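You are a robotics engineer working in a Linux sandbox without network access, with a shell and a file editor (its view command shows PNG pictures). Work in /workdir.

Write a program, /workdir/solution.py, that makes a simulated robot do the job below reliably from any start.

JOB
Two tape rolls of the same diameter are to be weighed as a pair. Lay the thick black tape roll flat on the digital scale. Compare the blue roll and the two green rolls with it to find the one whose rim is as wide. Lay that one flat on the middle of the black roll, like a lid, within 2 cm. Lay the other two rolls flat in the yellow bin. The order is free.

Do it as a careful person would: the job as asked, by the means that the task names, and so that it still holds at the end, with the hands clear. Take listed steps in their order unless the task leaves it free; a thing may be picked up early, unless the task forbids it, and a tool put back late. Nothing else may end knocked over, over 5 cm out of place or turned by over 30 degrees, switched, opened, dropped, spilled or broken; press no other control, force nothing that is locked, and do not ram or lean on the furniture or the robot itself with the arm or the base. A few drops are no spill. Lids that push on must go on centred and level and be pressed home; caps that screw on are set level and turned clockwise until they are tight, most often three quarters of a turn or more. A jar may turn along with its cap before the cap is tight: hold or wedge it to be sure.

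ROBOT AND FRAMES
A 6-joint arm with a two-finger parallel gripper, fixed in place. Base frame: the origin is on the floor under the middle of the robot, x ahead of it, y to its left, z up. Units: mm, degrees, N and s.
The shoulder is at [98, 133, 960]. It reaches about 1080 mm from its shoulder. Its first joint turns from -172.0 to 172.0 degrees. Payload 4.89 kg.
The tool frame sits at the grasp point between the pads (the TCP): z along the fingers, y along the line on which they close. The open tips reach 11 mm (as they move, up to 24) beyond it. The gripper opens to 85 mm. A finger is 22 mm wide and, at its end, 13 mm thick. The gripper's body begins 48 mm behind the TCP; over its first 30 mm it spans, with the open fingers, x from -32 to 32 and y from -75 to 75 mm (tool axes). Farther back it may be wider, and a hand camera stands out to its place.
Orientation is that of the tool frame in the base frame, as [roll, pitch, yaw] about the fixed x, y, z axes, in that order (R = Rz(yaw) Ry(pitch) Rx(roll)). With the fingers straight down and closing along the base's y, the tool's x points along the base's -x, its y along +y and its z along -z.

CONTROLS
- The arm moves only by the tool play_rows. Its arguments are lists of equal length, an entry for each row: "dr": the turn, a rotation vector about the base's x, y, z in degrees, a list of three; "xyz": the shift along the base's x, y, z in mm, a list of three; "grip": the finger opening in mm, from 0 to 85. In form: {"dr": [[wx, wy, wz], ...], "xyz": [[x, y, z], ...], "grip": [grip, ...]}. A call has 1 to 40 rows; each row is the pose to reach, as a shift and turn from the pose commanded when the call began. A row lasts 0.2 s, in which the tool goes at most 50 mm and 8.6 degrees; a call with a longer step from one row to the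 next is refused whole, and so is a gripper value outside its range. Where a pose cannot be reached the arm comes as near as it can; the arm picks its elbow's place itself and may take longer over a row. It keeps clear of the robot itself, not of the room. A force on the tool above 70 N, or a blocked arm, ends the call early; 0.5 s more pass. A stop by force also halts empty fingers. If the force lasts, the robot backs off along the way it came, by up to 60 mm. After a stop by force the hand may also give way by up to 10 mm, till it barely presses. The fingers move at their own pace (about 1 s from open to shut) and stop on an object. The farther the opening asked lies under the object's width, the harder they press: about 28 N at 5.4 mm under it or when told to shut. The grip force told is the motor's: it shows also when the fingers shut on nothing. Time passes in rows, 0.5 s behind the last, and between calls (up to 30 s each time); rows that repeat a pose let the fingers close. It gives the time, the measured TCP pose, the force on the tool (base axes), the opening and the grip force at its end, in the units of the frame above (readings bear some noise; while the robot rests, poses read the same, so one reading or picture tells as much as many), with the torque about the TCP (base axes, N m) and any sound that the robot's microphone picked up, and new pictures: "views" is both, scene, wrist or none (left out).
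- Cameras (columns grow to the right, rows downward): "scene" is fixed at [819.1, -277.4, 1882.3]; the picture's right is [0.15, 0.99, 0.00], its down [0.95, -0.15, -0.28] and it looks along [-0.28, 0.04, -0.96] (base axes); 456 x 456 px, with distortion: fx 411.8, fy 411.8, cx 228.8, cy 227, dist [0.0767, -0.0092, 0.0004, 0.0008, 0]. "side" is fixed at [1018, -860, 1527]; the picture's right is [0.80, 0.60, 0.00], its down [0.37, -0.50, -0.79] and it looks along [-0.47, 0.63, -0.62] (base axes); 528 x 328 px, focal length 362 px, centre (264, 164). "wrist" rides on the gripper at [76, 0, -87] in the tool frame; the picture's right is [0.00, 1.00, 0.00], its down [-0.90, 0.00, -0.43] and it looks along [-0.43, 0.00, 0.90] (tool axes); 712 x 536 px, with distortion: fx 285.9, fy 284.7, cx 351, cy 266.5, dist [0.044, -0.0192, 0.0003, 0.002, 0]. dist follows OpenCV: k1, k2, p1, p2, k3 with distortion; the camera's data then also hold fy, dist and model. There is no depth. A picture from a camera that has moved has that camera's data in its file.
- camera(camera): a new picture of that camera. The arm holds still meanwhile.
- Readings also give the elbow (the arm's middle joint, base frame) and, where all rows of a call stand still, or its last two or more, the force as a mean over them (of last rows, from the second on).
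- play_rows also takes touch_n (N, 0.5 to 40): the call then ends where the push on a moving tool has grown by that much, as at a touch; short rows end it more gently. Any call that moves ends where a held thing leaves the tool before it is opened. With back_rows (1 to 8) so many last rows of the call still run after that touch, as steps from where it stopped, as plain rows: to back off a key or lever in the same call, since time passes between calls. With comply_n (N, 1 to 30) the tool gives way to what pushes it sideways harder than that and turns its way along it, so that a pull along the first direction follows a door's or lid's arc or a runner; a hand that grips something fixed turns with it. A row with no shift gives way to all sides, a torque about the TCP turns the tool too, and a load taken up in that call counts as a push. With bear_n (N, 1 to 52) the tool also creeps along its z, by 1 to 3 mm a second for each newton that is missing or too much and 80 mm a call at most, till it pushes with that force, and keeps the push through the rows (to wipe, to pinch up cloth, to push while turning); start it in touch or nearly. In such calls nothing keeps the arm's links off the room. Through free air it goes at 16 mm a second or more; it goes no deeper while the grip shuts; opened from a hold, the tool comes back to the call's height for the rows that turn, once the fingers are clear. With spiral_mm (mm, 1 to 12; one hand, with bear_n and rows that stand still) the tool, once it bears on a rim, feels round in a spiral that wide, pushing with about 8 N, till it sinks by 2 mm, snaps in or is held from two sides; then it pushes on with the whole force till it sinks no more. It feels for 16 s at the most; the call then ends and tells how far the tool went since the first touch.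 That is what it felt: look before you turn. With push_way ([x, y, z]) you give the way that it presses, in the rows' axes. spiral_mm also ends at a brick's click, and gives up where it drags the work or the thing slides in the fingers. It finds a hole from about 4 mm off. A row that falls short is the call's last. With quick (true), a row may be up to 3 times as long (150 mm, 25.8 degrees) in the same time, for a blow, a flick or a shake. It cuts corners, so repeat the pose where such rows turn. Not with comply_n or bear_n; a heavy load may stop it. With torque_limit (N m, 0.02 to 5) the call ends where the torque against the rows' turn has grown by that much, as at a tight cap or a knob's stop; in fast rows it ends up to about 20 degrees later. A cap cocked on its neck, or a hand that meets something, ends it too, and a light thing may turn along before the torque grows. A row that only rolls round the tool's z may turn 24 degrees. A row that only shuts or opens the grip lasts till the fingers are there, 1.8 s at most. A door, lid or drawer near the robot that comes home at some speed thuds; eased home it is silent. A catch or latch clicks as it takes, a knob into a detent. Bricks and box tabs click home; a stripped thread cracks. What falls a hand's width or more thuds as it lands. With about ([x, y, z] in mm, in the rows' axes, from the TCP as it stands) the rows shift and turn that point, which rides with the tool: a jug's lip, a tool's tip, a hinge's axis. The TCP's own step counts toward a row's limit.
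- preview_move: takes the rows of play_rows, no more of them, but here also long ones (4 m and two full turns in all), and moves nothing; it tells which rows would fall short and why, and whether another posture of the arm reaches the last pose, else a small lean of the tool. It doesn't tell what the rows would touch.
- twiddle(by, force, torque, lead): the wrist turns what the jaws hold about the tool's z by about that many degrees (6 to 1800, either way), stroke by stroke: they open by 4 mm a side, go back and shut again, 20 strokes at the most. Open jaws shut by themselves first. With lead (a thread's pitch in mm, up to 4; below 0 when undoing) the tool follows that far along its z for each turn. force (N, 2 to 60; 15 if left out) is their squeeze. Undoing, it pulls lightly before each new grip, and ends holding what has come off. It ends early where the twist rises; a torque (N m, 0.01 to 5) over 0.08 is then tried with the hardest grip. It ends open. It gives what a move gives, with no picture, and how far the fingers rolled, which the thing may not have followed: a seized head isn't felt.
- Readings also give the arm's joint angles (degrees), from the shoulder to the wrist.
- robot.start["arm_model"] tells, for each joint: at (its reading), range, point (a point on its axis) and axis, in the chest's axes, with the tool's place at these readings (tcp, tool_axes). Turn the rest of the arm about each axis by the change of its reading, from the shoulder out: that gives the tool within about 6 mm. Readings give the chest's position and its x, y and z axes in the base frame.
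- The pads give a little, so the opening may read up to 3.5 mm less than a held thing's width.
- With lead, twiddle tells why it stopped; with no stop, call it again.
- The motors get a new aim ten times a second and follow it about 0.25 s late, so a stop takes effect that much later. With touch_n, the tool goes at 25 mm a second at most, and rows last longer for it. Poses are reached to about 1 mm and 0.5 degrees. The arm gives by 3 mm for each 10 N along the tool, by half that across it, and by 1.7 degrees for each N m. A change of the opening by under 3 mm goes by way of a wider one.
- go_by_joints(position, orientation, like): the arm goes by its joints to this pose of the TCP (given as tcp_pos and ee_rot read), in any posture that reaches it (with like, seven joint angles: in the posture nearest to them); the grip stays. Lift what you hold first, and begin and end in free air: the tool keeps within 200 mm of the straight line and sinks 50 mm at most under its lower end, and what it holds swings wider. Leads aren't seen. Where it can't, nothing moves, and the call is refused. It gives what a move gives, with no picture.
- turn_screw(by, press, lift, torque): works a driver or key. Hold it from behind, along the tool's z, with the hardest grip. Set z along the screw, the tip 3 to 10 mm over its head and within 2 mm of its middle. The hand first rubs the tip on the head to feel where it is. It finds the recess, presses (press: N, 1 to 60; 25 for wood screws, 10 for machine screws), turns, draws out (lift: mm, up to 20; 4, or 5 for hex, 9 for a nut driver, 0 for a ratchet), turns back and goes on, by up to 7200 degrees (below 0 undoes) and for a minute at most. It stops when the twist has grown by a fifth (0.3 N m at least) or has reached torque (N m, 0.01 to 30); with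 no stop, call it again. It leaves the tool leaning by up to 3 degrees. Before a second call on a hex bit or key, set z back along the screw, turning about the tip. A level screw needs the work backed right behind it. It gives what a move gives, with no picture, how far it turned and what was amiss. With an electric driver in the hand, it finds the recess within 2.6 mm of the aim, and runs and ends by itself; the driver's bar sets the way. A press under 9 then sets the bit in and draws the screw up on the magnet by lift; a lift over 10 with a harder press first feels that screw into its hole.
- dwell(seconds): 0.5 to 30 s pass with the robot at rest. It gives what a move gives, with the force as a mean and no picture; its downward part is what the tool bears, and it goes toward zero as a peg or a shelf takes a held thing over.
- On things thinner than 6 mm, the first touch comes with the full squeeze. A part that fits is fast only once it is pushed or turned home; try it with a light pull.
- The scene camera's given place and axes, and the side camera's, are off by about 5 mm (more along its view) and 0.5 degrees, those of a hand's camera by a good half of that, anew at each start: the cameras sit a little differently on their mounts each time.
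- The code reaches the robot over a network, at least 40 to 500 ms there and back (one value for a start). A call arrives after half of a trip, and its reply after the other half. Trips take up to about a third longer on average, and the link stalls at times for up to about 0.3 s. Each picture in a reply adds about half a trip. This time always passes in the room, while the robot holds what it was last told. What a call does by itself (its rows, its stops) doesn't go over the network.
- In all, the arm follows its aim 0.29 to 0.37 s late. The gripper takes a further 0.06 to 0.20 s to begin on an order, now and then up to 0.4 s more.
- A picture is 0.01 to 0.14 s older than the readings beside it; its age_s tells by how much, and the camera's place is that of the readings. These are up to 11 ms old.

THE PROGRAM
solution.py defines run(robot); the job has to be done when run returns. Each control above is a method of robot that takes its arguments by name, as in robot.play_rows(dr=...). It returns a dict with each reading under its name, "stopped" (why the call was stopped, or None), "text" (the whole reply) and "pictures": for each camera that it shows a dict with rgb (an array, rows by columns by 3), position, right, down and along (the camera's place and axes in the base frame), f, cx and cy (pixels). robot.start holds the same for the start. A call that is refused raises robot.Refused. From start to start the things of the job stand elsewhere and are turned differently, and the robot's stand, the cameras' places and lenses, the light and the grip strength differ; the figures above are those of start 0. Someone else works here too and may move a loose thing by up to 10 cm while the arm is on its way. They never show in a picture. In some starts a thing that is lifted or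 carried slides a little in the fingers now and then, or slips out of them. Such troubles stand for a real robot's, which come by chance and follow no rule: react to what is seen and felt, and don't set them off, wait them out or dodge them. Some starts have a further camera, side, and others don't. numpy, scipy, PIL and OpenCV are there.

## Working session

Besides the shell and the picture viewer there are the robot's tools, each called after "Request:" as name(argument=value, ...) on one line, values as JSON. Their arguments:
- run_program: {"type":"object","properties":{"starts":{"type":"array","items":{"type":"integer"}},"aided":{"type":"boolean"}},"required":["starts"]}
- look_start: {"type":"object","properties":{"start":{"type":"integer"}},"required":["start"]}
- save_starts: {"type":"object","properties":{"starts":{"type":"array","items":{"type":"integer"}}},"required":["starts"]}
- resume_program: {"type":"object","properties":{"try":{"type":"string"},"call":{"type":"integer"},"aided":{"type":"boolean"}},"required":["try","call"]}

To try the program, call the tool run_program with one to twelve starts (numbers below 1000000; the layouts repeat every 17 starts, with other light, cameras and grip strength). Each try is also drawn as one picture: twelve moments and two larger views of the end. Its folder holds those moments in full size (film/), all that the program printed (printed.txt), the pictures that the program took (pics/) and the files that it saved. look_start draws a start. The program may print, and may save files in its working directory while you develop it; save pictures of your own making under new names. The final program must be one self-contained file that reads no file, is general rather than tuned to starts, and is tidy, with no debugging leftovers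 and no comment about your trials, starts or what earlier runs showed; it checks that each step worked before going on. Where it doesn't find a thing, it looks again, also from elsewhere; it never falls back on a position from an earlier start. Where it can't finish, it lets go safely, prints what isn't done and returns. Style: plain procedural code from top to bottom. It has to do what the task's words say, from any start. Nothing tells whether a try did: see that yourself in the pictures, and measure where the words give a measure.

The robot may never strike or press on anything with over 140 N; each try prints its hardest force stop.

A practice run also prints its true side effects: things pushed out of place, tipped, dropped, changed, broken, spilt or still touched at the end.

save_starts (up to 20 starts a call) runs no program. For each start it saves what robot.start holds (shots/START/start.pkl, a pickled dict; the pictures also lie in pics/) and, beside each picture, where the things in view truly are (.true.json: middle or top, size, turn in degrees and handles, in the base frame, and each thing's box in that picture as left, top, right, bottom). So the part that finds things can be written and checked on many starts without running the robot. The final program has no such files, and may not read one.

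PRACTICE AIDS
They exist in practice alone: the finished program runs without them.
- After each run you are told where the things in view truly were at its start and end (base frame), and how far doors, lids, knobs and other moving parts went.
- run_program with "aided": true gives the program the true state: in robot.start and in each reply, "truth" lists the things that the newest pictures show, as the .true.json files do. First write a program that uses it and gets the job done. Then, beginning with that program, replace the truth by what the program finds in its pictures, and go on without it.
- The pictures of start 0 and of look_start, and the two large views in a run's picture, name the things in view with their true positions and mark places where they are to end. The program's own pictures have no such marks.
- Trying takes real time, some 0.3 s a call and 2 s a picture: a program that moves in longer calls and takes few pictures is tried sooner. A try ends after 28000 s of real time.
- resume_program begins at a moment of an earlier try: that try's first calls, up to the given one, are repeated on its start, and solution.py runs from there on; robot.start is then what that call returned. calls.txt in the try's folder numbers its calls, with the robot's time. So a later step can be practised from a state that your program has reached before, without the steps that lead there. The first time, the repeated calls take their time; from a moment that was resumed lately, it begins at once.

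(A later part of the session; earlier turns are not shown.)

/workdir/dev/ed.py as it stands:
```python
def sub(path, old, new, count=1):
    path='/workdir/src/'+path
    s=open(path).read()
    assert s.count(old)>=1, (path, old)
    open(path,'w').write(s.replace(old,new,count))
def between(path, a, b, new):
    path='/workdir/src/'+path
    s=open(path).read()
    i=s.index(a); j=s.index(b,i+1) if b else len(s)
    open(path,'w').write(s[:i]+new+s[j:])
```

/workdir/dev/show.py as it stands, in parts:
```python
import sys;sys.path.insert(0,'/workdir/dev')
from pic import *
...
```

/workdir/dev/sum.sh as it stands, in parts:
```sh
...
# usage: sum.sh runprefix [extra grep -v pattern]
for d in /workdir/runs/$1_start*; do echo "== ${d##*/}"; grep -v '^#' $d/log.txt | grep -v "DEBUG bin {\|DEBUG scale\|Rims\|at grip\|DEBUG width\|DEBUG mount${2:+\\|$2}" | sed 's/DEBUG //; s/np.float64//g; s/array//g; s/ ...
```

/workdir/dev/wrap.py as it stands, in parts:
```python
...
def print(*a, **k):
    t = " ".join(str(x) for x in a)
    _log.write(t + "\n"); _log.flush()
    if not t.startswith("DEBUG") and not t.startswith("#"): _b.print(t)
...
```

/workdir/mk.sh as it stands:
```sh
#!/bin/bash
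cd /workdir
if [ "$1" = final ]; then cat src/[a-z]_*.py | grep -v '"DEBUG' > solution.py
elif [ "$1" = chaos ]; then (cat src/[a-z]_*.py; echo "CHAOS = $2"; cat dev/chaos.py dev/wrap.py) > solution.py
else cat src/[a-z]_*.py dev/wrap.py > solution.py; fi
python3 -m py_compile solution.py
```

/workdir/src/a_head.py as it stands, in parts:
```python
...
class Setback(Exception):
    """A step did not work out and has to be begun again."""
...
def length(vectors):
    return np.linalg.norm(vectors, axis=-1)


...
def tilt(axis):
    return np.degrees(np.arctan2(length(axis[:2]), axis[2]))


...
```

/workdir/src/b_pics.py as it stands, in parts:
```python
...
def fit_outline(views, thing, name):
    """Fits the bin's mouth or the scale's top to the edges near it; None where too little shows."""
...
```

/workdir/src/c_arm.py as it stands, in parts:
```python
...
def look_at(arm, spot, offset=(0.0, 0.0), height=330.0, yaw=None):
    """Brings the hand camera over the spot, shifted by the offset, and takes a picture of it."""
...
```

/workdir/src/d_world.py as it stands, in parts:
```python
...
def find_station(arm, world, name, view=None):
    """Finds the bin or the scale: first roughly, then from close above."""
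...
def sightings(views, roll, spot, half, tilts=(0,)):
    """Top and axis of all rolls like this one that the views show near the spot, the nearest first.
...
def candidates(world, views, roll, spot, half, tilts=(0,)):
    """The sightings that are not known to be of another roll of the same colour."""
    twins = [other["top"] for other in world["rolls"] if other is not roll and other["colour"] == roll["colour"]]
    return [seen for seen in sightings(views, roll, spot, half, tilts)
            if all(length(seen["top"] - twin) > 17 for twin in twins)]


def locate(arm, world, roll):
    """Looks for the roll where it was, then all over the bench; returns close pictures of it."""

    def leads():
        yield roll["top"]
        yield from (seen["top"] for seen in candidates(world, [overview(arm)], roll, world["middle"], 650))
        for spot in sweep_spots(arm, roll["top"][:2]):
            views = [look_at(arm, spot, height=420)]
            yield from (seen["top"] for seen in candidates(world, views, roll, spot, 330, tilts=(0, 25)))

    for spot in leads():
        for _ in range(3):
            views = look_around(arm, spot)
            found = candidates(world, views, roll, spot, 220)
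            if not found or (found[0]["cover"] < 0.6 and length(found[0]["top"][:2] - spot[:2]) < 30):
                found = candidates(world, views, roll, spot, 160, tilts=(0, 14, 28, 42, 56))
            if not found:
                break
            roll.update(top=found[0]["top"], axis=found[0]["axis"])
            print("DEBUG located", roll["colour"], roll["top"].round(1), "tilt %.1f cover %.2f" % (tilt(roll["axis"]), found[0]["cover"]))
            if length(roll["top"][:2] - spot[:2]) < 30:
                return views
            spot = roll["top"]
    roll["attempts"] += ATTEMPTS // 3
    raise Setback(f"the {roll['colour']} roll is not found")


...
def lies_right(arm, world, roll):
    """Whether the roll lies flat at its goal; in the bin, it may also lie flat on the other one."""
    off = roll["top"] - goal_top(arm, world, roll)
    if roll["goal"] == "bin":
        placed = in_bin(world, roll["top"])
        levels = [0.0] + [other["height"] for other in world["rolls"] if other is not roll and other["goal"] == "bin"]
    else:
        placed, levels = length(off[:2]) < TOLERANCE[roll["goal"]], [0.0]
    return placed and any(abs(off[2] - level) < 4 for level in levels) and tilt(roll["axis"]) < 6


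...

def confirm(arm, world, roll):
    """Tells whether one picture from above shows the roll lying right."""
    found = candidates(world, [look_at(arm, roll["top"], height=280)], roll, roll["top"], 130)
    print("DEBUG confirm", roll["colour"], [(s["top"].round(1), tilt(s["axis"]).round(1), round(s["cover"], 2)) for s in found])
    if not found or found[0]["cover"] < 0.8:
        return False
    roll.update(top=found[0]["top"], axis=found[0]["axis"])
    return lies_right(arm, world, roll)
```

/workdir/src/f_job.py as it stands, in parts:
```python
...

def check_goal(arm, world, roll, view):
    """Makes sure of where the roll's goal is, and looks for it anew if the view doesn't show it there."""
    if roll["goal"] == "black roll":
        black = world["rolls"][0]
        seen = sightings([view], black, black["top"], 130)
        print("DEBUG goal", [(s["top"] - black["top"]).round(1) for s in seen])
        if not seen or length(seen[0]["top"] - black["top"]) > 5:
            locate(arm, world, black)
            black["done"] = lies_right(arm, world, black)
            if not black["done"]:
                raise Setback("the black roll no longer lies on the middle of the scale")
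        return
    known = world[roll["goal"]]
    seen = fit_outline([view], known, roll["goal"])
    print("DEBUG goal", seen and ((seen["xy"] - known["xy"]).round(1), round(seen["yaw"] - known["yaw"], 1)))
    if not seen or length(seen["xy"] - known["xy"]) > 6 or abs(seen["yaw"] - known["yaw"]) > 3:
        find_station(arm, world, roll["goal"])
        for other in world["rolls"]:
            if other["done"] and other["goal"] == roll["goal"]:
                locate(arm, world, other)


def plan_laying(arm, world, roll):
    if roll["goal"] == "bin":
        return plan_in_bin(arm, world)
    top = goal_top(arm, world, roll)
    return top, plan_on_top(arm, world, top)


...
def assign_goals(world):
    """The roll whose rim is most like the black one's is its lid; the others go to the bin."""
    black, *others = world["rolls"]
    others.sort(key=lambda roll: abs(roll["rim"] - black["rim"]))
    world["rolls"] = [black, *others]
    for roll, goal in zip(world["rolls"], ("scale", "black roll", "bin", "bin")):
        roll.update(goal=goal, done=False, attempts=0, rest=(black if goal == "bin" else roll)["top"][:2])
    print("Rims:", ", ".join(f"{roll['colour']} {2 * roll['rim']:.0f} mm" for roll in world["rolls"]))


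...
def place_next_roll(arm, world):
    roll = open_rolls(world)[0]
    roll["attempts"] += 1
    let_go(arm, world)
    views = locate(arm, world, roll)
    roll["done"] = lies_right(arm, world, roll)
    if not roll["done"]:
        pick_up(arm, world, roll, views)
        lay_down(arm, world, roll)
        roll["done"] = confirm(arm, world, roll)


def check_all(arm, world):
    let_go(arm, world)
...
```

View /workdir/runs/008_start116/film.png

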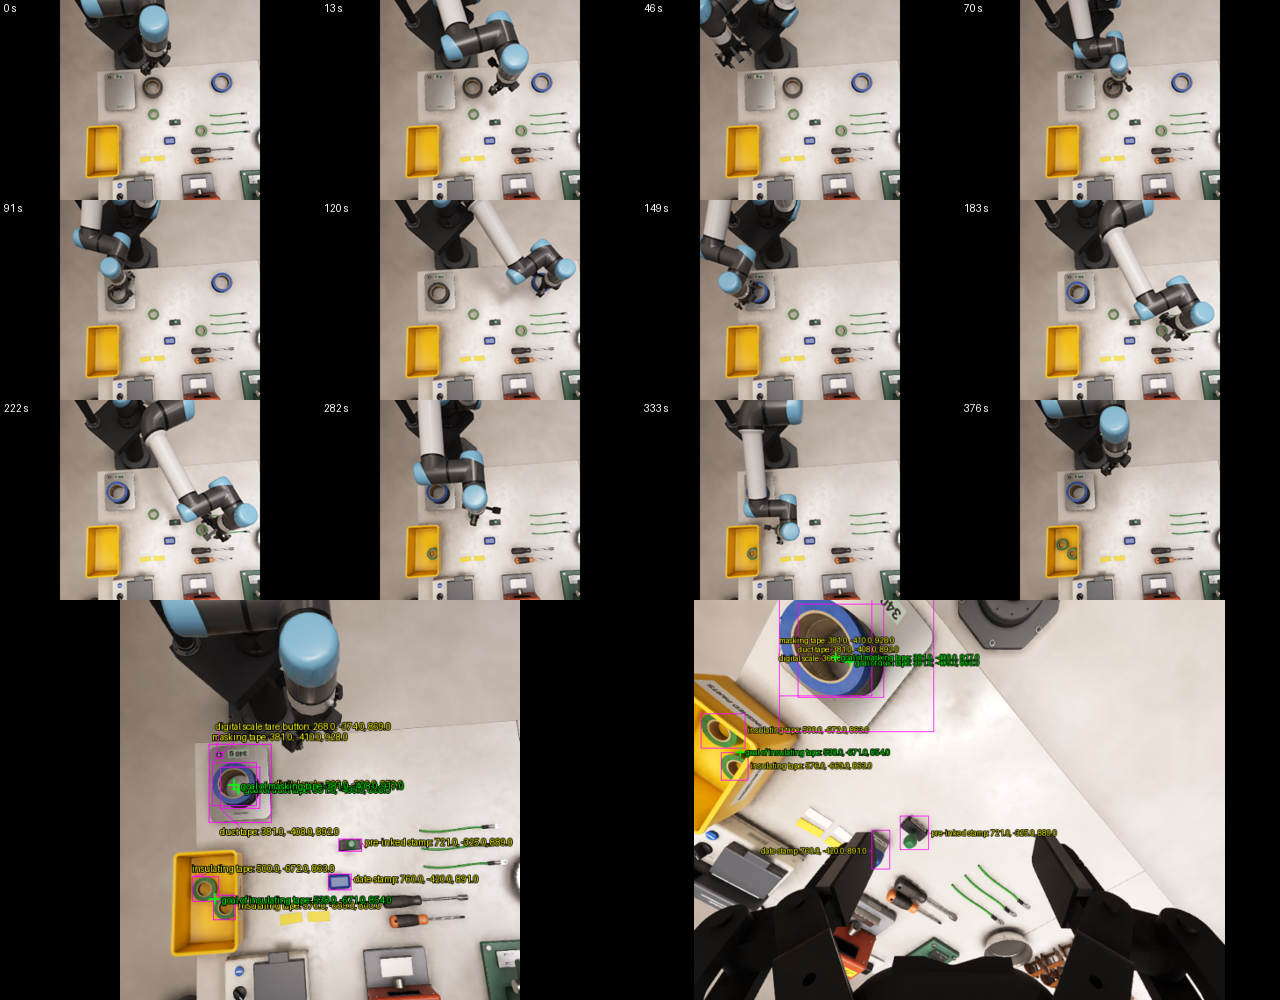

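Request:
run_program(starts=[119,120,123,125,130,134,136,137,140,142,147,151])

```text
start 119: the program ran to its end; ended at 327 s after 134 calls; force stops 0; side effects: none; picture: runs/009_start119/film.png
truly, at the start (base frame, mm): duct tape middle [508.0, -224.0, 874.0], turned 28.0 degrees; digital scale pan top [416.0, -373.0, 868.0], turned -135.0 degrees; masking tape middle [680.0, 24.0, 862.0], turned -33.0 degrees; insulating tape middle [805.0, -208.0, 859.0], turned -162.0 degrees; done bin top [591.0, -527.0, 854.0], turned 45.0 degrees; insulating tape middle [865.0, -427.0, 859.0], turned -127.0 degrees; digital scale tare button middle [303.0, -339.0, 869.0], slid to -0.0 (shut 0.0, open 2.0); digital scale middle [403.0, -360.0, 859.0], turned -135.0 degrees
truly, at the end (base frame, mm): duct tape middle [416.0, -373.0, 892.0], turned 28.0 degrees; digital scale pan top [416.0, -373.0, 868.0], turned -135.0 degrees; masking tape middle [415.0, -375.0, 928.0], turned -52.0 degrees; insulating tape middle [628.0, -531.0, 863.0], turned 131.0 degrees; done bin top [591.0, -527.0, 854.0], turned 45.0 degrees; insulating tape middle [557.0, -536.0, 863.0], turned 150.0 degrees; digital scale tare button middle [303.0, -339.0, 869.0], slid to -0.0 (shut 0.0, open 2.0); digital scale middle [403.0, -360.0, 859.0], turned -135.0 degrees
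truly, parts that move: digital scale tare button slides from 0 (shut) to 2 (open) mm: -0 at the start, -0 to -0 on the way, -0 at the end; printer lid turns from 0 (shut) to 88 (open) degrees: -0 at the start, -0 to -0 on the way, -0 at the end; PRINT key slides from 0 (shut) to 3 (open) mm: -0 at the start, -0 to -0 on the way, -0 at the end; printer's switch turns from 0 (shut) to 90 (open) degrees: 0 at the start, 0 to 0 on the way, 0 at the end; heater's switch turns from 0 (shut) to 90 (open) degrees: 0 at the start, 0 to 0 on the way, 0 at the end
Rims: black 115 mm, blue 112 mm, green 62 mm, green 62 mm
Setback: the green roll is no longer where it was.
Done.

start 120: the program ran to its end; ended at 562 s after 221 calls; force stops 0; side effects: none; picture: runs/009_start120/film.png
truly, at the start (base frame, mm): duct tape middle [625.0, -205.0, 874.0], turned -134.0 degrees; digital scale pan top [345.0, -444.0, 868.0], turned -135.0 degrees; masking tape middle [732.0, -50.0, 862.0], turned -55.0 degrees; insulating tape middle [743.0, -290.0, 859.0], turned 82.0 degrees; done bin top [482.0, -655.0, 854.0], turned -153.0 degrees; insulating tape middle [821.0, -528.0, 859.0], turned -101.0 degrees
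truly, at the end (base frame, mm): duct tape middle [344.0, -444.0, 892.0], turned -135.0 degrees; digital scale pan top [345.0, -444.0, 868.0], turned -135.0 degrees; masking tape middle [343.0, -446.0, 928.0], turned -68.0 degrees; insulating tape middle [496.0, -621.0, 863.0], turned -121.0 degrees; done bin top [482.0, -655.0, 854.0], turned -153.0 degrees; insulating tape middle [469.0, -692.0, 863.0], turned 172.0 degrees
truly, parts that move: heater's switch turns from 0 (shut) to 90 (open) degrees: 0 at the start, 0 to 0 on the way, 0 at the end; printer lid turns from 0 (shut) to 88 (open) degrees: -0 at the start, -0 to -0 on the way, -0 at the end; digital scale tare button slides from 0 (shut) to 2 (open) mm: -0 at the start, -0 to -0 on the way, -0 at the end; PRINT key slides from 0 (shut) to 3 (open) mm: -0 at the start, -0 to -0 on the way, -0 at the end; printer's switch turns from 0 (shut) to 90 (open) degrees: 0 at the start, 0 to 0 on the way, 0 at the end
Rims: black 113 mm, blue 111 mm, green 61 mm, green 61 mm
Not done: the green roll does not lie flat in the bin.

start 123: the program ran to its end; ended at 362 s after 130 calls; force stops 0; side effects: none; picture: runs/009_start123/film.png
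truly, at the start (base frame, mm): duct tape middle [566.0, -104.0, 874.0], turned 162.0 degrees; digital scale pan top [416.0, -373.0, 868.0], turned -135.0 degrees; masking tape middle [797.0, 43.0, 862.0], turned 81.0 degrees; insulating tape middle [603.0, -400.0, 859.0], turned 147.0 degrees; done bin top [573.0, -587.0, 854.0], turned 45.0 degrees; insulating tape middle [726.0, -226.0, 859.0], turned 149.0 degrees; digital scale tare button middle [303.0, -339.0, 869.0], slid to -0.0 (shut 0.0, open 2.0); digital scale middle [403.0, -360.0, 859.0], turned -135.0 degrees
truly, at the end (base frame, mm): duct tape middle [415.0, -374.0, 892.0], turned 164.0 degrees; digital scale pan top [416.0, -373.0, 868.0], turned -135.0 degrees; masking tape middle [414.0, -375.0, 928.0], turned 81.0 degrees; insulating tape middle [611.0, -586.0, 863.0], turned -52.0 degrees; done bin top [573.0, -587.0, 854.0], turned 45.0 degrees; insulating tape middle [535.0, -588.0, 863.0], turned 132.0 degrees; digital scale tare button middle [303.0, -339.0, 869.0], slid to -0.0 (shut 0.0, open 2.0); digital scale middle [403.0, -360.0, 859.0], turned -135.0 degrees
truly, parts that move: digital scale tare button slides from 0 (shut) to 2 (open) mm: -0 at the start, -0 to -0 on the way, -0 at the end; PRINT key slides from 0 (shut) to 3 (open) mm: -0 at the start, -0 to -0 on the way, -0 at the end; printer's switch turns from 0 (shut) to 90 (open) degrees: 0 at the start, 0 to 0 on the way, 0 at the end; printer lid turns from 0 (shut) to 88 (open) degrees: -0 at the start, -0 to -0 on the way, -0 at the end
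Rims: black 114 mm, blue 111 mm, green 62 mm, green 61 mm
Setback: the green roll is no longer where it was.
Done.

start 125: the program ran to its end; ended at 305 s after 119 calls; force stops 0; side effects: none; picture: runs/009_start125/film.png
truly, at the start (base frame, mm): duct tape middle [519.0, -287.0, 874.0], turned 86.0 degrees; digital scale pan top [416.0, -444.0, 868.0], turned -135.0 degrees; masking tape middle [770.0, -3.0, 862.0], turned 80.0 degrees; insulating tape middle [641.0, -410.0, 859.0], turned -127.0 degrees; done bin top [565.0, -577.0, 854.0], turned -41.0 degrees; insulating tape middle [731.0, -221.0, 859.0], turned 107.0 degrees; digital scale middle [403.0, -431.0, 859.0], turned -135.0 degrees; digital scale tare button middle [304.0, -409.0, 869.0], slid to -0.0 (shut 0.0, open 2.0); finished parts bin middle [565.0, -577.0, 905.0], turned -41.0 degrees; pre-inked stamp middle [757.0, -360.0, 889.0], turned -135.0 degrees
truly, at the end (base frame, mm): duct tape middle [415.0, -443.0, 892.0], turned 85.0 degrees; digital scale pan top [416.0, -444.0, 868.0], turned -135.0 degrees; masking tape middle [413.0, -444.0, 928.0], turned 70.0 degrees; insulating tape middle [528.0, -576.0, 863.0], turned 147.0 degrees; done bin top [565.0, -577.0, 854.0], turned -41.0 degrees; insulating tape middle [603.0, -576.0, 863.0], turned -14.0 degrees; digital scale middle [403.0, -431.0, 859.0], turned -135.0 degrees; digital scale tare button middle [304.0, -409.0, 869.0], slid to -0.0 (shut 0.0, open 2.0); finished parts bin middle [565.0, -577.0, 905.0], turned -41.0 degrees; pre-inked stamp middle [757.0, -360.0, 889.0], turned -135.0 degrees
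truly, parts that move: digital scale tare button slides from 0 (shut) to 2 (open) mm: -0 at the start, -0 to -0 on the way, -0 at the end; printer's switch turns from 0 (shut) to 90 (open) degrees: 0 at the start, 0 to 0 on the way, 0 at the end; printer lid turns from 0 (shut) to 88 (open) degrees: -0 at the start, -0 to -0 on the way, -0 at the end; PRINT key slides from 0 (shut) to 3 (open) mm: -0 at the start, -0 to -0 on the way, -0 at the end
Rims: black 115 mm, blue 112 mm, green 62 mm, green 62 mm
Done.

start 130: the program ran to its end; ended at 364 s after 152 calls; force stops 0; side effects: none; picture: runs/009_start130/film.png
truly, at the start (base frame, mm): duct tape middle [509.0, -226.0, 874.0], turned 142.0 degrees; digital scale pan top [416.0, -444.0, 868.0], turned -135.0 degrees; masking tape middle [810.0, 11.0, 862.0], turned 1.0 degrees; insulating tape middle [869.0, -482.0, 859.0], turned -38.0 degrees; done bin top [542.0, -600.0, 854.0], turned 136.0 degrees; insulating tape middle [797.0, -275.0, 859.0], turned -142.0 degrees
truly, at the end (base frame, mm): duct tape middle [416.0, -444.0, 892.0], turned 130.0 degrees; digital scale pan top [416.0, -444.0, 868.0], turned -135.0 degrees; masking tape middle [415.0, -444.0, 928.0], turned -13.0 degrees; insulating tape middle [540.0, -562.0, 863.0], turned 78.0 degrees; done bin top [542.0, -600.0, 854.0], turned 136.0 degrees; insulating tape middle [544.0, -636.0, 863.0], turned -89.0 degrees
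truly, parts that move: digital scale tare button slides from 0 (shut) to 2 (open) mm: -0 at the start, -0 to -0 on the way, -0 at the end; PRINT key slides from 0 (shut) to 3 (open) mm: -0 at the start, -0 to -0 on the way, -0 at the end; printer's switch turns from 0 (shut) to 90 (open) degrees: 0 at the start, 0 to 0 on the way, 0 at the end; printer lid turns from 0 (shut) to 88 (open) degrees: -0 at the start, -0 to -0 on the way, -0 at the end; heater's switch turns from 0 (shut) to 90 (open) degrees: 0 at the start, 0 to 0 on the way, 0 at the end
Rims: black 114 mm, blue 111 mm, green 62 mm, green 61 mm
Setback: the green roll slipped out of the fingers.
Setback: the green roll slipped out of the fingers.
Done.

start 134: the program ran to its end; ended at 291 s after 122 calls; force stops 0; side effects: none; picture: runs/009_start134/film.png
truly, at the start (base frame, mm): duct tape middle [521.0, -327.0, 874.0], turned -2.0 degrees; digital scale pan top [345.0, -444.0, 868.0], turned -135.0 degrees; masking tape middle [659.0, -220.0, 862.0], turned -77.0 degrees; insulating tape middle [612.0, -484.0, 859.0], turned 146.0 degrees; done bin top [484.0, -594.0, 854.0], turned -47.0 degrees; insulating tape middle [759.0, -300.0, 859.0], turned 137.0 degrees
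truly, at the end (base frame, mm): duct tape middle [345.0, -444.0, 892.0], turned -3.0 degrees; digital scale pan top [345.0, -444.0, 868.0], turned -135.0 degrees; masking tape middle [345.0, -447.0, 928.0], turned -72.0 degrees; insulating tape middle [484.0, -631.0, 863.0], turned -122.0 degrees; done bin top [484.0, -594.0, 854.0], turned -47.0 degrees; insulating tape middle [485.0, -555.0, 863.0], turned -124.0 degrees
truly, parts that move: printer lid turns from 0 (shut) to 88 (open) degrees: -0 at the start, -0 to -0 on the way, -0 at the end; PRINT key slides from 0 (shut) to 3 (open) mm: -0 at the start, -0 to -0 on the way, -0 at the end; digital scale tare button slides from 0 (shut) to 2 (open) mm: -0 at the start, -0 to -0 on the way, -0 at the end; printer's switch turns from 0 (shut) to 90 (open) degrees: 0 at the start, 0 to 0 on the way, 0 at the end; heater's switch turns from 0 (shut) to 90 (open) degrees: 0 at the start, 0 to 0 on the way, 0 at the end
Rims: black 115 mm, blue 112 mm, green 62 mm, green 62 mm
Done.

start 136: the program ran to its end; ended at 369 s after 128 calls; force stops 0; side effects: none; picture: runs/009_start136/film.png
truly, at the start (base frame, mm): duct tape middle [508.0, -224.0, 874.0], turned 28.0 degrees; digital scale pan top [416.0, -373.0, 868.0], turned -135.0 degrees; masking tape middle [680.0, 24.0, 862.0], turned -33.0 degrees; insulating tape middle [805.0, -208.0, 859.0], turned -162.0 degrees; done bin top [591.0, -527.0, 854.0], turned 45.0 degrees; insulating tape middle [865.0, -427.0, 859.0], turned -127.0 degrees; digital scale middle [403.0, -360.0, 859.0], turned -135.0 degrees; digital scale tare button middle [303.0, -339.0, 869.0], slid to -0.0 (shut 0.0, open 2.0)
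truly, at the end (base frame, mm): duct tape middle [414.0, -373.0, 892.0], turned 27.0 degrees; digital scale pan top [416.0, -373.0, 868.0], turned -135.0 degrees; masking tape middle [413.0, -374.0, 928.0], turned -53.0 degrees; insulating tape middle [625.0, -522.0, 863.0], turned -23.0 degrees; done bin top [591.0, -527.0, 854.0], turned 45.0 degrees; insulating tape middle [553.0, -528.0, 863.0], turned 117.0 degrees; digital scale middle [403.0, -360.0, 859.0], turned -135.0 degrees; digital scale tare button middle [303.0, -339.0, 869.0], slid to -0.0 (shut 0.0, open 2.0)
truly, parts that move: digital scale tare button slides from 0 (shut) to 2 (open) mm: -0 at the start, -0 to -0 on the way, -0 at the end; printer lid turns from 0 (shut) to 88 (open) degrees: -0 at the start, -0 to -0 on the way, -0 at the end; PRINT key slides from 0 (shut) to 3 (open) mm: -0 at the start, -0 to -0 on the way, -0 at the end; printer's switch turns from 0 (shut) to 90 (open) degrees: 0 at the start, 0 to 0 on the way, 0 at the end
Rims: black 115 mm, blue 112 mm, green 62 mm, green 62 mm
Done.

start 137: the program ran to its end; ended at 328 s after 124 calls; force stops 0; side effects: none; picture: runs/009_start137/film.png
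truly, at the start (base frame, mm): duct tape middle [625.0, -205.0, 874.0], turned -134.0 degrees; digital scale pan top [345.0, -444.0, 868.0], turned -135.0 degrees; masking tape middle [732.0, -50.0, 862.0], turned -55.0 degrees; insulating tape middle [743.0, -290.0, 859.0], turned 82.0 degrees; done bin top [482.0, -655.0, 854.0], turned -153.0 degrees; insulating tape middle [821.0, -528.0, 859.0], turned -101.0 degrees
truly, at the end (base frame, mm): duct tape middle [345.0, -445.0, 892.0], turned -140.0 degrees; digital scale pan top [345.0, -444.0, 868.0], turned -135.0 degrees; masking tape middle [343.0, -448.0, 928.0], turned -65.0 degrees; insulating tape middle [519.0, -663.0, 863.0], turned -138.0 degrees; done bin top [482.0, -655.0, 854.0], turned -153.0 degrees; insulating tape middle [446.0, -647.0, 863.0], turned 121.0 degrees
truly, parts that move: heater's switch turns from 0 (shut) to 90 (open) degrees: 0 at the start, 0 to 0 on the way, 0 at the end; printer lid turns from 0 (shut) to 88 (open) degrees: -0 at the start, -0 to -0 on the way, -0 at the end; PRINT key slides from 0 (shut) to 3 (open) mm: -0 at the start, -0 to -0 on the way, -0 at the end; printer's switch turns from 0 (shut) to 90 (open) degrees: 0 at the start, 0 to 0 on the way, 0 at the end; digital scale tare button slides from 0 (shut) to 2 (open) mm: -0 at the start, -0 to -0 on the way, -0 at the end
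Rims: black 114 mm, blue 112 mm, green 62 mm, green 61 mm
Done.

start 140: the program ran to its end; ended at 314 s after 121 calls; force stops 0; side effects: none; picture: runs/009_start140/film.png
truly, at the start (base frame, mm): duct tape middle [566.0, -104.0, 874.0], turned 162.0 degrees; digital scale pan top [416.0, -373.0, 868.0], turned -135.0 degrees; masking tape middle [797.0, 43.0, 862.0], turned 81.0 degrees; insulating tape middle [603.0, -400.0, 859.0], turned 147.0 degrees; done bin top [573.0, -587.0, 854.0], turned 45.0 degrees; insulating tape middle [726.0, -226.0, 859.0], turned 149.0 degrees; digital scale middle [403.0, -360.0, 859.0], turned -135.0 degrees; digital scale tare button middle [303.0, -339.0, 869.0], slid to -0.0 (shut 0.0, open 2.0); finished parts bin middle [573.0, -587.0, 905.0], turned 45.0 degrees; pre-inked stamp middle [757.0, -290.0, 889.0], turned -135.0 degrees; date stamp middle [796.0, -385.0, 891.0], turned -135.0 degrees
truly, at the end (base frame, mm): duct tape middle [413.0, -372.0, 892.0], turned 162.0 degrees; digital scale pan top [416.0, -373.0, 868.0], turned -135.0 degrees; masking tape middle [412.0, -374.0, 928.0], turned 78.0 degrees; insulating tape middle [573.0, -548.0, 863.0], turned -8.0 degrees; done bin top [573.0, -587.0, 854.0], turned 45.0 degrees; insulating tape middle [573.0, -625.0, 863.0], turned 104.0 degrees; digital scale middle [403.0, -360.0, 859.0], turned -135.0 degrees; digital scale tare button middle [303.0, -339.0, 869.0], slid to -0.0 (shut 0.0, open 2.0); finished parts bin middle [573.0, -587.0, 905.0], turned 45.0 degrees; pre-inked stamp middle [757.0, -290.0, 889.0], turned -135.0 degrees; date stamp middle [796.0, -385.0, 891.0], turned -135.0 degrees
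truly, parts that move: digital scale tare button slides from 0 (shut) to 2 (open) mm: -0 at the start, -0 to -0 on the way, -0 at the end; PRINT key slides from 0 (shut) to 3 (open) mm: -0 at the start, -0 to -0 on the way, -0 at the end; printer's switch turns from 0 (shut) to 90 (open) degrees: 0 at the start, 0 to 0 on the way, 0 at the end; printer lid turns from 0 (shut) to 88 (open) degrees: -0 at the start, -0 to -0 on the way, -0 at the end
Rims: black 114 mm, blue 110 mm, green 61 mm, green 61 mm
Done.

start 142: the program ran to its end; ended at 334 s after 118 calls; force stops 0; side effects: none; picture: runs/009_start142/film.png
truly, at the start (base frame, mm): duct tape middle [519.0, -287.0, 874.0], turned 86.0 degrees; digital scale pan top [416.0, -444.0, 868.0], turned -135.0 degrees; masking tape middle [770.0, -3.0, 862.0], turned 80.0 degrees; insulating tape middle [641.0, -410.0, 859.0], turned -127.0 degrees; done bin top [565.0, -577.0, 854.0], turned -41.0 degrees; insulating tape middle [731.0, -221.0, 859.0], turned 107.0 degrees; digital scale tare button middle [304.0, -409.0, 869.0], slid to -0.0 (shut 0.0, open 2.0); digital scale middle [403.0, -431.0, 859.0], turned -135.0 degrees
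truly, at the end (base frame, mm): duct tape middle [416.0, -444.0, 892.0], turned 86.0 degrees; digital scale pan top [416.0, -444.0, 868.0], turned -135.0 degrees; masking tape middle [416.0, -445.0, 928.0], turned 74.0 degrees; insulating tape middle [527.0, -580.0, 863.0], turned 167.0 degrees; done bin top [565.0, -577.0, 854.0], turned -41.0 degrees; insulating tape middle [601.0, -575.0, 863.0], turned -144.0 degrees; digital scale tare button middle [304.0, -409.0, 869.0], slid to -0.0 (shut 0.0, open 2.0); digital scale middle [403.0, -431.0, 859.0], turned -135.0 degrees
truly, parts that move: digital scale tare button slides from 0 (shut) to 2 (open) mm: -0 at the start, -0 to -0 on the way, -0 at the end; PRINT key slides from 0 (shut) to 3 (open) mm: -0 at the start, -0 to -0 on the way, -0 at the end; printer's switch turns from 0 (shut) to 90 (open) degrees: 0 at the start, 0 to 0 on the way, 0 at the end; printer lid turns from 0 (shut) to 88 (open) degrees: -0 at the start, -0 to -0 on the way, -0 at the end
Rims: black 115 mm, blue 112 mm, green 62 mm, green 62 mm
Done.

start 147: the program ran to its end; ended at 349 s after 141 calls; force stops 0; side effects: none; picture: runs/009_start147/film.png
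truly, at the start (base frame, mm): duct tape middle [509.0, -226.0, 874.0], turned 142.0 degrees; digital scale pan top [416.0, -444.0, 868.0], turned -135.0 degrees; masking tape middle [810.0, 11.0, 862.0], turned 1.0 degrees; insulating tape middle [869.0, -481.0, 859.0], turned -37.0 degrees; done bin top [542.0, -599.0, 854.0], turned 136.0 degrees; insulating tape middle [797.0, -275.0, 859.0], turned -142.0 degrees; digital scale tare button middle [304.0, -409.0, 869.0], slid to -0.0 (shut 0.0, open 2.0); digital scale middle [403.0, -431.0, 859.0], turned -135.0 degrees; finished parts bin middle [542.0, -599.0, 905.0], turned 136.0 degrees
truly, at the end (base frame, mm): duct tape middle [415.0, -445.0, 892.0], turned 139.0 degrees; digital scale pan top [416.0, -444.0, 868.0], turned -135.0 degrees; masking tape middle [414.0, -445.0, 928.0], turned -21.0 degrees; insulating tape middle [578.0, -598.0, 863.0], turned -62.0 degrees; done bin top [542.0, -599.0, 854.0], turned 136.0 degrees; insulating tape middle [502.0, -601.0, 863.0], turned 114.0 degrees; digital scale tare button middle [304.0, -409.0, 869.0], slid to -0.0 (shut 0.0, open 2.0); digital scale middle [403.0, -431.0, 859.0], turned -135.0 degrees; finished parts bin middle [542.0, -599.0, 905.0], turned 136.0 degrees
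truly, parts that move: digital scale tare button slides from 0 (shut) to 2 (open) mm: -0 at the start, -0 to -0 on the way, -0 at the end; PRINT key slides from 0 (shut) to 3 (open) mm: -0 at the start, -0 to -0 on the way, -0 at the end; printer's switch turns from 0 (shut) to 90 (open) degrees: 0 at the start, 0 to 0 on the way, 0 at the end; printer lid turns from 0 (shut) to 88 (open) degrees: -0 at the start, -0 to -0 on the way, -0 at the end; heater's switch turns from 0 (shut) to 90 (open) degrees: 0 at the start, 0 to 0 on the way, 0 at the end
Rims: black 115 mm, blue 112 mm, green 62 mm, green 62 mm
Setback: the blue roll slipped out of the fingers.
Done.

start 151: the program ran to its end; ended at 306 s after 119 calls; force stops 0; side effects: none; picture: runs/009_start151/film.png
truly, at the start (base frame, mm): duct tape middle [521.0, -327.0, 874.0], turned -2.0 degrees; digital scale pan top [345.0, -444.0, 868.0], turned -135.0 degrees; masking tape middle [659.0, -220.0, 862.0], turned -77.0 degrees; insulating tape middle [612.0, -484.0, 859.0], turned 146.0 degrees; done bin top [484.0, -594.0, 854.0], turned -47.0 degrees; insulating tape middle [759.0, -300.0, 859.0], turned 137.0 degrees; digital scale tare button middle [233.0, -409.0, 869.0], slid to -0.0 (shut 0.0, open 2.0); digital scale middle [333.0, -431.0, 859.0], turned -135.0 degrees; finished parts bin middle [484.0, -594.0, 905.0], turned -47.0 degrees
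truly, at the end (base frame, mm): duct tape middle [344.0, -443.0, 892.0], turned -4.0 degrees; digital scale pan top [345.0, -444.0, 868.0], turned -135.0 degrees; masking tape middle [342.0, -443.0, 928.0], turned -78.0 degrees; insulating tape middle [450.0, -593.0, 863.0], turned 58.0 degrees; done bin top [484.0, -594.0, 854.0], turned -47.0 degrees; insulating tape middle [522.0, -596.0, 863.0], turned -49.0 degrees; digital scale tare button middle [233.0, -409.0, 869.0], slid to -0.0 (shut 0.0, open 2.0); digital scale middle [333.0, -431.0, 859.0], turned -135.0 degrees; finished parts bin middle [484.0, -594.0, 905.0], turned -47.0 degrees
truly, parts that move: digital scale tare button slides from 0 (shut) to 2 (open) mm: -0 at the start, -0 to -0 on the way, -0 at the end; printer lid turns from 0 (shut) to 88 (open) degrees: -0 at the start, -0 to -0 on the way, -0 at the end; PRINT key slides from 0 (shut) to 3 (open) mm: -0 at the start, -0 to -0 on the way, -0 at the end; printer's switch turns from 0 (shut) to 90 (open) degrees: 0 at the start, 0 to 0 on the way, 0 at the end; heater's switch turns from 0 (shut) to 90 (open) degrees: 0 at the start, 0 to 0 on the way, 0 at the end
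Rims: black 114 mm, blue 111 mm, green 62 mm, green 61 mm
Done.
```

```bash
cd /workdir && grep -v '^#' runs/009_start120/log.txt | sed 's/DEBUG //; s/np.float64//g; s/array//g; s/[][()]//g; s/  */ /g' | cut -c1-170 | head -70
```

```text
mount -1.26 2. 0.61 -0.26 -0.21 0.31 4, 4, 5, 4
Rims: black 113 mm, blue 111 mm, green 61 mm, green 61 mm
bin {'xy': 482.23272307, -655.96738541, 'yaw': 26.78431009860844, 'top': 959.4152962800254} 849.4152962800254
scale {'xy': 330.83373302, -431.72988285, 'yaw': 225.05388691893245, 'top': 867.4152962800254} 849.4152962800254
located black 626. -205.2 896.9 tilt 0.1 cover 1.00
grip black hold lean 0 yaw 0 lean 0 room 43.7
hover -1.4, -0.6, -1.2
at grip -0.7 -0.2 0.2
width 17.8 20.0
in hand -0.1 -0.8 -1.1 tilt 0.7 cover 0.79
goal 0.7, -0.3, -0.1
down 0.5 -0.5 -0.5 sag 0.4 True
confirm black 345.1, -444.5, 914. , 2.8, 1.0
located blue 732.7 -50.3 874.1 tilt 0.2 cover 1.00
grip blue hold lean 0 yaw 185 lean 0 room 15.6
hover 1.2, 0.7, -1. 
at grip 0.6 0.3 0.7
width 19.2 18.7
in hand 2.2 0.4 -9.3 tilt 0.4 cover 0.78
goal 0.3, -0. , 0. 
down -0.1 -0.8 -0.4 sag 0.3 True
confirm blue 343.9, -445.7, 938.4, 1.2, 1.0
located green 822.1 -528.2 867.2 tilt 2.4 cover 1.00
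grip green hold lean 14 yaw 290 lean 14 room 10.5
hover -1., 1., -2.
at grip -0.1 0.4 0.5
width 61.9 61.2
bin -24. -27. yaw 227 room 12.8 pair 10.0
in hand 0.5 -0.2 -2.5 tilt 0.6 cover 1.00
goal 0.1, 0.5, -0.1
bin -27. -27. yaw 207 room 11.8 pair 11.1
down -0.2 0.2 -3. sag 0.2 True
confirm green 470.2, -692.3, 868.2, 3.6, 1.0
located green 470. -692.2 871.7 tilt 1.2 cover 1.00
located green 744.3 -290.4 868.3 tilt 0.3 cover 1.00
grip green hold lean 14 yaw 240 lean 14 room 16.3
hover -0.1, 0.7, -2.2
at grip -0. -0.3 0.5
width 61.5 61.0
bin 24. 27. yaw 47 room 11.3 pair 11.3
in hand 0.6 -0.9 -2.6 tilt 0.7 cover 1.00
goal 0.4, -0.2, 0.0
bin 27. 24. yaw 37 room 13.2 pair 13.2
down 0.4 0.2 -2. sag 0.3 True
confirm green 496.9, -621. , 869.4, 2.8, 1.0
confirm blue 343.1, -447. , 938.3, 3.0, 1.0
confirm green 469.9, -692.8, 867.5, 2.2, 1.0
confirm green 496.9, -621.1, 869.6, 2.7, 1.0
located green 470. -692.6 871.9 tilt 0.6 cover 1.00
confirm blue 343.5, -446.4, 938.4, 1.0, 1.0
confirm green 470. , -692.8, 867.7, 3.4, 1.0
confirm green 496.6, -621.1, 869.7, 3.0, 1.0
located green 470. -692.5 871.7 tilt 1.8 cover 1.00
confirm blue 343.1, -446.4, 938.2, 1.1, 1.0
confirm green 469.9, -692.6, 868. , 4.5, 1.0
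confirm green 496.8, -621. , 869.7, 3.8, 1.0
located green 469.9 -692.5 871.9 tilt 2.1 cover 1.00
confirm blue 343.5, -446.3, 938. , 0.6, 1.0
confirm green 469.6, -692.7, 867.3, 1.9, 1.0
confirm green 496.9, -621.5, 870.3, 5.3, 1.0
located green 470. -692.6 872. tilt 1.8 cover 1.00
confirm blue 343. , -446.2, 938.2, 1.5, 1.0
confirm green 469.7, -692.9, 867.4, 2.0, 1.0
confirm green 496.8, -621.1, 869.7, 2.0, 1.0
located green 470.1 -692.6 871.8 tilt 1.3 cover 1.00
confirm blue 343.4, -446.4, 938.6, 1.1, 1.0
confirm green 469.9, -692.8, 867.5, 2.9, 1.0
confirm green 496.9, -620.9, 869.6, 1.2, 1.0
located green 469.9 -692.6 871.8 tilt 1.2 cover 1.00
confirm blue 343.5, -446.5, 938.4, 1.2, 1.0
```

```bash
cd /workdir && echo "goal None: $(cat runs/00[89]_start*/log.txt | grep -c 'DEBUG goal None\|DEBUG goal \[\]') of $(cat runs/00[89]_start*/log.txt | grep -c 'DEBUG goal')"; echo "down False: $(cat runs/00[89]_start*/log.txt | grep 'DEBUG down' | grep -c False)"; cat runs/00[89]_start*/log.txt | grep 'DEBUG down' | sed 's/[][]/ /g' | awk '{print $5, $7}' | sort -n | sed -n '1,3p;$p' ; cat runs/00[89]_start*/log.txt | grep 'DEBUG down' | sed 's/[][]/ /g' | awk '{print $5, $7}' | sort -n | tail -4;  echo in hand; cat runs/00[89]_start*/log.txt | grep 'DEBUG in hand' | sed 's/[][]/ /g' | awk '{print $6, $4,$5,$8,$10}' | sort -n | sed -n '1,12p' | tr '\n' '|'; echo; cat runs/00[89]_start*/log.txt | grep -c 'DEBUG in hand'; cat runs/00[89]_start*/log.txt | grep 'DEBUG grip' | awk '{print $NF}' | sort -n | head -12 | tr '\n' ' '
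cat > /tmp/e2.py <<'EOF'
import sys; sys.path.insert(0,'/workdir/dev')
from ed import *
sub('d_world.py','abs(off[2] - level) < 4 for level in levels) and tilt(roll["axis"]) < 6','abs(off[2] - level) < 6 for level in levels) and tilt(roll["axis"]) < 7')
between('d_world.py','def confirm',None,'''def check_roll(arm, world, roll):
    """Notes whether the roll lies right, by a picture from above or, if that leaves a doubt, by more."""
    found = candidates(world, [look_at(arm, roll["top"], height=280)], roll, roll["top"], 130)
    print("DEBUG confirm", roll["colour"], [(s["top"].round(1), tilt(s["axis"]).round(1), round(s["cover"], 2)) for s in found])
    roll["done"] = False
    if found and found[0]["cover"] > 0.8:
        roll.update(top=found[0]["top"], axis=found[0]["axis"])
        roll["done"] = lies_right(arm, world, roll)
    if not roll["done"]:
        locate(arm, world, roll)
        roll["done"] = lies_right(arm, world, roll)


''')
between('f_job.py','def check_goal','def plan_laying','''def goal_in_place(world, roll, view):
    """Whether the view shows the roll's goal where it is thought to be."""
    if roll["goal"] == "black roll":
        black = world["rolls"][0]
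        seen = sightings([view], black, black["top"], 130)
        print("DEBUG goal", [(s["top"] - black["top"]).round(1) for s in seen])
        return bool(seen) and length(seen[0]["top"] - black["top"]) < 6
    known = world[roll["goal"]]
    seen = fit_outline([view], known, roll["goal"])
    print("DEBUG goal", seen and ((seen["xy"] - known["xy"]).round(1), round(seen["yaw"] - known["yaw"], 1)))
    return bool(seen) and length(seen["xy"] - known["xy"]) < 6 and abs(seen["yaw"] - known["yaw"]) < 3


def find_goal(arm, world, roll):
    """Looks anew for the bin or the scale, and for the rolls that have been laid there."""
    find_station(arm, world, roll["station"])
    for other in world["rolls"]:
        if other["done"] and other["station"] == roll["station"]:
            check_roll(arm, world, other)
    if roll["goal"] == "black roll" and not world["rolls"][0]["done"]:
        raise Setback("the black roll no longer lies on the middle of the scale")


''')
sub('f_job.py','''    for _ in range(3):
        top, yaw = plan_laying''','''    for again in (False, True, True):
        top, yaw = plan_laying''')
sub('f_job.py','''        check_goal(arm, world, roll, view)
''','''        if again or not goal_in_place(world, roll, view):
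            find_goal(arm, world, roll)
''')
sub('f_job.py','''        roll.update(goal=goal, done=False, attempts=0, rest=(black if goal == "bin" else roll)["top"][:2])''',
'''        roll.update(goal=goal, station="bin" if goal == "bin" else "scale", done=False, attempts=0,
                    rest=(black if goal == "bin" else roll)["top"][:2])''')
sub('f_job.py','''        roll["done"] = confirm(arm, world, roll)


def check_all''','''        check_roll(arm, world, roll)


def check_all''')
sub('f_job.py','''            roll["done"] = confirm(arm, world, roll)''','''            check_roll(arm, world, roll)''')
EOF
python3 /tmp/e2.py && ./mk.sh
```

```text
goal None: 0 of 98
down False: 0
-3.5 0.2
-3.4 0.0
-3. 0.2
12.3 0.0
4.7 0.3
9.1 0.0
11.3 0.0
12.3 0.0
in hand
-14.9 0.7 1.4 7.5 0.67|-14.6 1.6 1.6 2.1 0.64|-12.3 1.2 1. 0.2 0.78|-11.7 0.1 0.9 0.1 0.75|-9.5 0.8 -0.2 1.4 0.56|-9.3 2.2 0.4 0.4 0.78|-6.3 1.6 0.9 0.4 0.78|-6.2 2.3 -0.8 2.3 1.00|-5.5 1. -0.5 1.2 0.74|-4.8 1.4 1.4 0.8 0.76|-4.3 1. 1.4 0.8 1.00|-4.1 -1.7 0.2 0.3 0.81|
97
-7.7 -5.9 -2.9 -2.3 4.1 4.5 6.8 6.8 8.0 8.0 8.2 8.7 
```

```bash
cd /workdir && for d in runs/00[89]_start*; do grep 'DEBUG in hand\|DEBUG down\|DEBUG confirm' $d/log.txt | sed 's/DEBUG //; s/np.float64//g; s/array//g; s/[][()]/ /g; s/  */ /g' | awk -v d=${d##*/} '/^in hand/{h=$0; z=$5} /^down/{if (z<-5 || $4>3 || h=="") {print d, h, "|", $0; getline; print "     ", $0}; h=""; z=0}'; done; grep -l "room -" runs/00[89]_start*/log.txt; grep -h -A4 "room -" runs/00[89]_start*/log.txt | grep "room -"
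```

```text
008_start107 in hand 1.6 0.9 -6.3 tilt 0.4 cover 0.78 | down -0.1 -1.3 -1.1 sag 0.4 True
      confirm blue 413.5, -445.3, 935.9 , 2.1 , 1.0 
008_start110 in hand 0.8 -0.2 -9.5 tilt 1.4 cover 0.56 | down -0.5 0.6 9.1 sag 0.0 True
      confirm blue 342. , -374.6, 939.6 , 1.4 , 1.0 
008_start110 in hand 0.2 1.3 -3.4 tilt 0.4 cover 1.00 | down -0. 0.1 4.5 sag 0.4 True
      confirm green 507.4, -568.4, 870.4 , 1.3 , 1.0 
008_start116 in hand 0. 0.6 -1.1 tilt 0.5 cover 1.00 | down 0.4 0.5 4.7 sag 0.3 True
      confirm green 576.8, -668.5, 872.3 , 4.3 , 1.0 
009_start120 in hand 2.2 0.4 -9.3 tilt 0.4 cover 0.78 | down -0.1 -0.8 -0.4 sag 0.3 True
      confirm blue 343.9, -445.7, 938.4 , 1.2 , 1.0 
009_start130 in hand 0.7 1.4 -14.9 tilt 7.5 cover 0.67 | down -1. 0.4 11.3 sag 0.0 True
      in hand 0.1 0.9 -11.7 tilt 0.1 cover 0.75
009_start130  | down 0.3 -0.1 -0.2 sag 0.1 True
      confirm blue 414.5, -443.7, 939.3 , 0.7 , 1.0 
009_start130 in hand 2.3 -0.8 -6.2 tilt 2.3 cover 1.00 | down 0.1 -0.3 0. sag 1.2 True
      confirm green 543.2, -635. , 871.6 , 1.0 , 1.0 
009_start134 in hand -0.5 0.4 1. tilt 0.5 cover 0.76 | down -0.2 -0.7 3.4 sag 0.4 True
      confirm black 
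009_start137 in hand 1.6 1.6 -14.6 tilt 2.1 cover 0.64 | down 0. -2.7 12.3 sag 0.0 True
      in hand 1.2 1. -12.3 tilt 0.2 cover 0.78
009_start137  | down -0.9 -2.4 -0. sag 0.4 True
      confirm blue 343.6, -446.8, 941. , 1.1 , 1.0 
009_start147  | down 0.2 -0.3 1.6 sag 0.0 True
      confirm blue 414.1, -444.5, 942.5 , 1.9 , 1.0 
009_start151 in hand 1. -0.5 -5.5 tilt 1.2 cover 0.74 | down 0. 0.9 0.4 sag 1.1 True
      confirm blue 342.2, -443.6, 939.8 , 2.3 , 1.0 
runs/009_start130/log.txt
runs/009_start147/log.txt
DEBUG grip green hold lean 14 yaw 5 lean 14 room -5.9
DEBUG grip green hold lean 14 yaw 0 lean 14 room -2.9
DEBUG grip green hold lean 14 yaw 300 lean 14 room -7.7
DEBUG grip green hold lean 14 yaw 0 lean 14 room -2.3
```

```bash
cd /workdir && for c in black blue green; do echo -n "$c: "; for d in runs/00[89]_start*; do grep 'DEBUG in hand\|DEBUG grip' $d/log.txt | sed 's/[][()]/ /g' | awk -v c=$c '/grip/{k=$3} /in hand/{if(k==c) printf "%s ", $6}'; done; echo; done; for s in 130 147; do grep -n -B1 -A14 "room -" runs/009_start$s/log.txt | grep -v truth | cut -c1-150 | grep "room\|camera\|touch\|Setback\|hover" | head -24; echo; done; grep -B3 "confirm black \[\]" runs/009_start134/log.txt | cut -c1-100; ls runs/009_start130/pics | grep png | tr '\n' ' '
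```

```text
black: 1.4 -0.5 -3.3 -2. -0.6 -0.6 -0.8 0.6 -0.2 0.7 -2.1 0. -1.4 -1.1 1.9 0.4 -4.1 1. -0.3 -0. 0.5 1.1 1.5 0. 
blue: -0.2 -1.9 -6.3 0. -9.5 -4.8 -0.6 -2.3 0.8 -3.5 -0.3 0.6 -0.4 -9.3 0.6 0.3 -14.9 -11.7 1. 0.6 -14.6 -12.3 -1. 0.4 -5.5 
green: -1. -0.7 -1.2 -1.9 -2.9 -2.9 -0.6 -2.4 -3.4 -0.9 0.2 0.2 0.2 0.4 -1.2 -1.8 -1.6 1.4 -1.1 -0.5 -0.4 1. -0.8 -1.9 -0.1 -0.4 -2.5 -2.6 0.5 -0.9 -0.9 -1.4 -6.2 -0.4 -0.6 -0.6 0.5 -2.6 -4.3 -2.6 -2.3 -1.9 -0.2 -0.5 -0.8 -0.4 -2.3 -3.2 
175:DEBUG grip green hold lean 14 yaw 5 lean 14 room -5.9
177-# 127 camera {'camera': 'wrist'}
179-# 129 camera {'camera': 'wrist'}
180:DEBUG grip green hold lean 14 yaw 0 lean 14 room -2.9
182-# 131 t311 8 rows g79 touch [865.3, -481.3, 925.9] w 79.1 F [-1.1, 1.1, -0.3] M [-0.03, 0.02, 0.0]  
183-# 132 camera {'camera': 'wrist'}
184-DEBUG hover [array([-0.7, -0.4, -0.1])]
185-# 133 t315 13 rows g79 touch [865.8, -481.5, 871.4] w 79.1 F [0.2, 0.3, -0.5] M [0.02, 0.01, -0.02]  
190-DEBUG bin [-27.  27.] yaw 116 room 10.2 pair 10.2
192-# 137 camera {'camera': 'wrist'}

153:DEBUG grip green hold lean 14 yaw 300 lean 14 room -7.7
155-# 114 camera {'camera': 'wrist'}
157-# 116 camera {'camera': 'wrist'}
158:DEBUG grip green hold lean 14 yaw 0 lean 14 room -2.3
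161-# 119 t294 8 rows g80 touch [866.3, -478.8, 931.0] w 80.4 F [-0.6, 0.4, -0.4] M [0.0, -0.01, 0.0]  
162-# 120 camera {'camera': 'wrist'}
163-DEBUG hover [array([-0.5, -0.3, -0.5])]
164-# 121 t298 13 rows g80 touch [864.9, -481.5, 875.7] w 80.4 F [0.1, 1.0, -0.5] M [0.0, -0.02, -0.01]  
169-DEBUG bin [24. 27.] yaw -24 room 13.2 pair 13.2
171-# 125 camera {'camera': 'wrist'}

# 40 t97 5 rows g39  [314.8, -408.5, 1010.5] w 38.8 F [0.1, 0.4, 0.1] M [0.0, -0.01, 0.01]  
# 41 t98 5 rows g85  [297.5, -484.6, 1034.7] w 85.2 F [0.0, 0.5, -0.1] M [0.05, 0.01, -0.03]  
# 42 camera {'camera': 'wrist'}
DEBUG confirm black []
000_scene.png 000_side.png 000_wrist.png 002_scene.png 005_wrist.png 008_wrist.png 011_wrist.png 013_wrist.png 016_wrist.png 019_wrist.png 021_wrist.png 024_wrist.png 026_wrist.png 029_wrist.png 031_wrist.png 034_wrist.png 038_wrist.png 045_wrist.png 057_wrist.png 060_wrist.png 062_wrist.png 064_wrist.png 070_wrist.png 076_wrist.png 082_wrist.png 093_wrist.png 096_wrist.png 098_wrist.png 100_wrist.png 104_wrist.png 110_wrist.png 112_wrist.png 114_wrist.png 118_wrist.png 124_wrist.png 126_wrist.png 128_wrist.png 132_wrist.png 138_wrist.png 149_wrist.png 151_wrist.png 153_wrist.png 155_wrist.png 157_wrist.png 160_wrist.png 163_wrist.png 169_wrist.png 178_wrist.png 180_wrist.png 182_wrist.png 185_wrist.png 
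```

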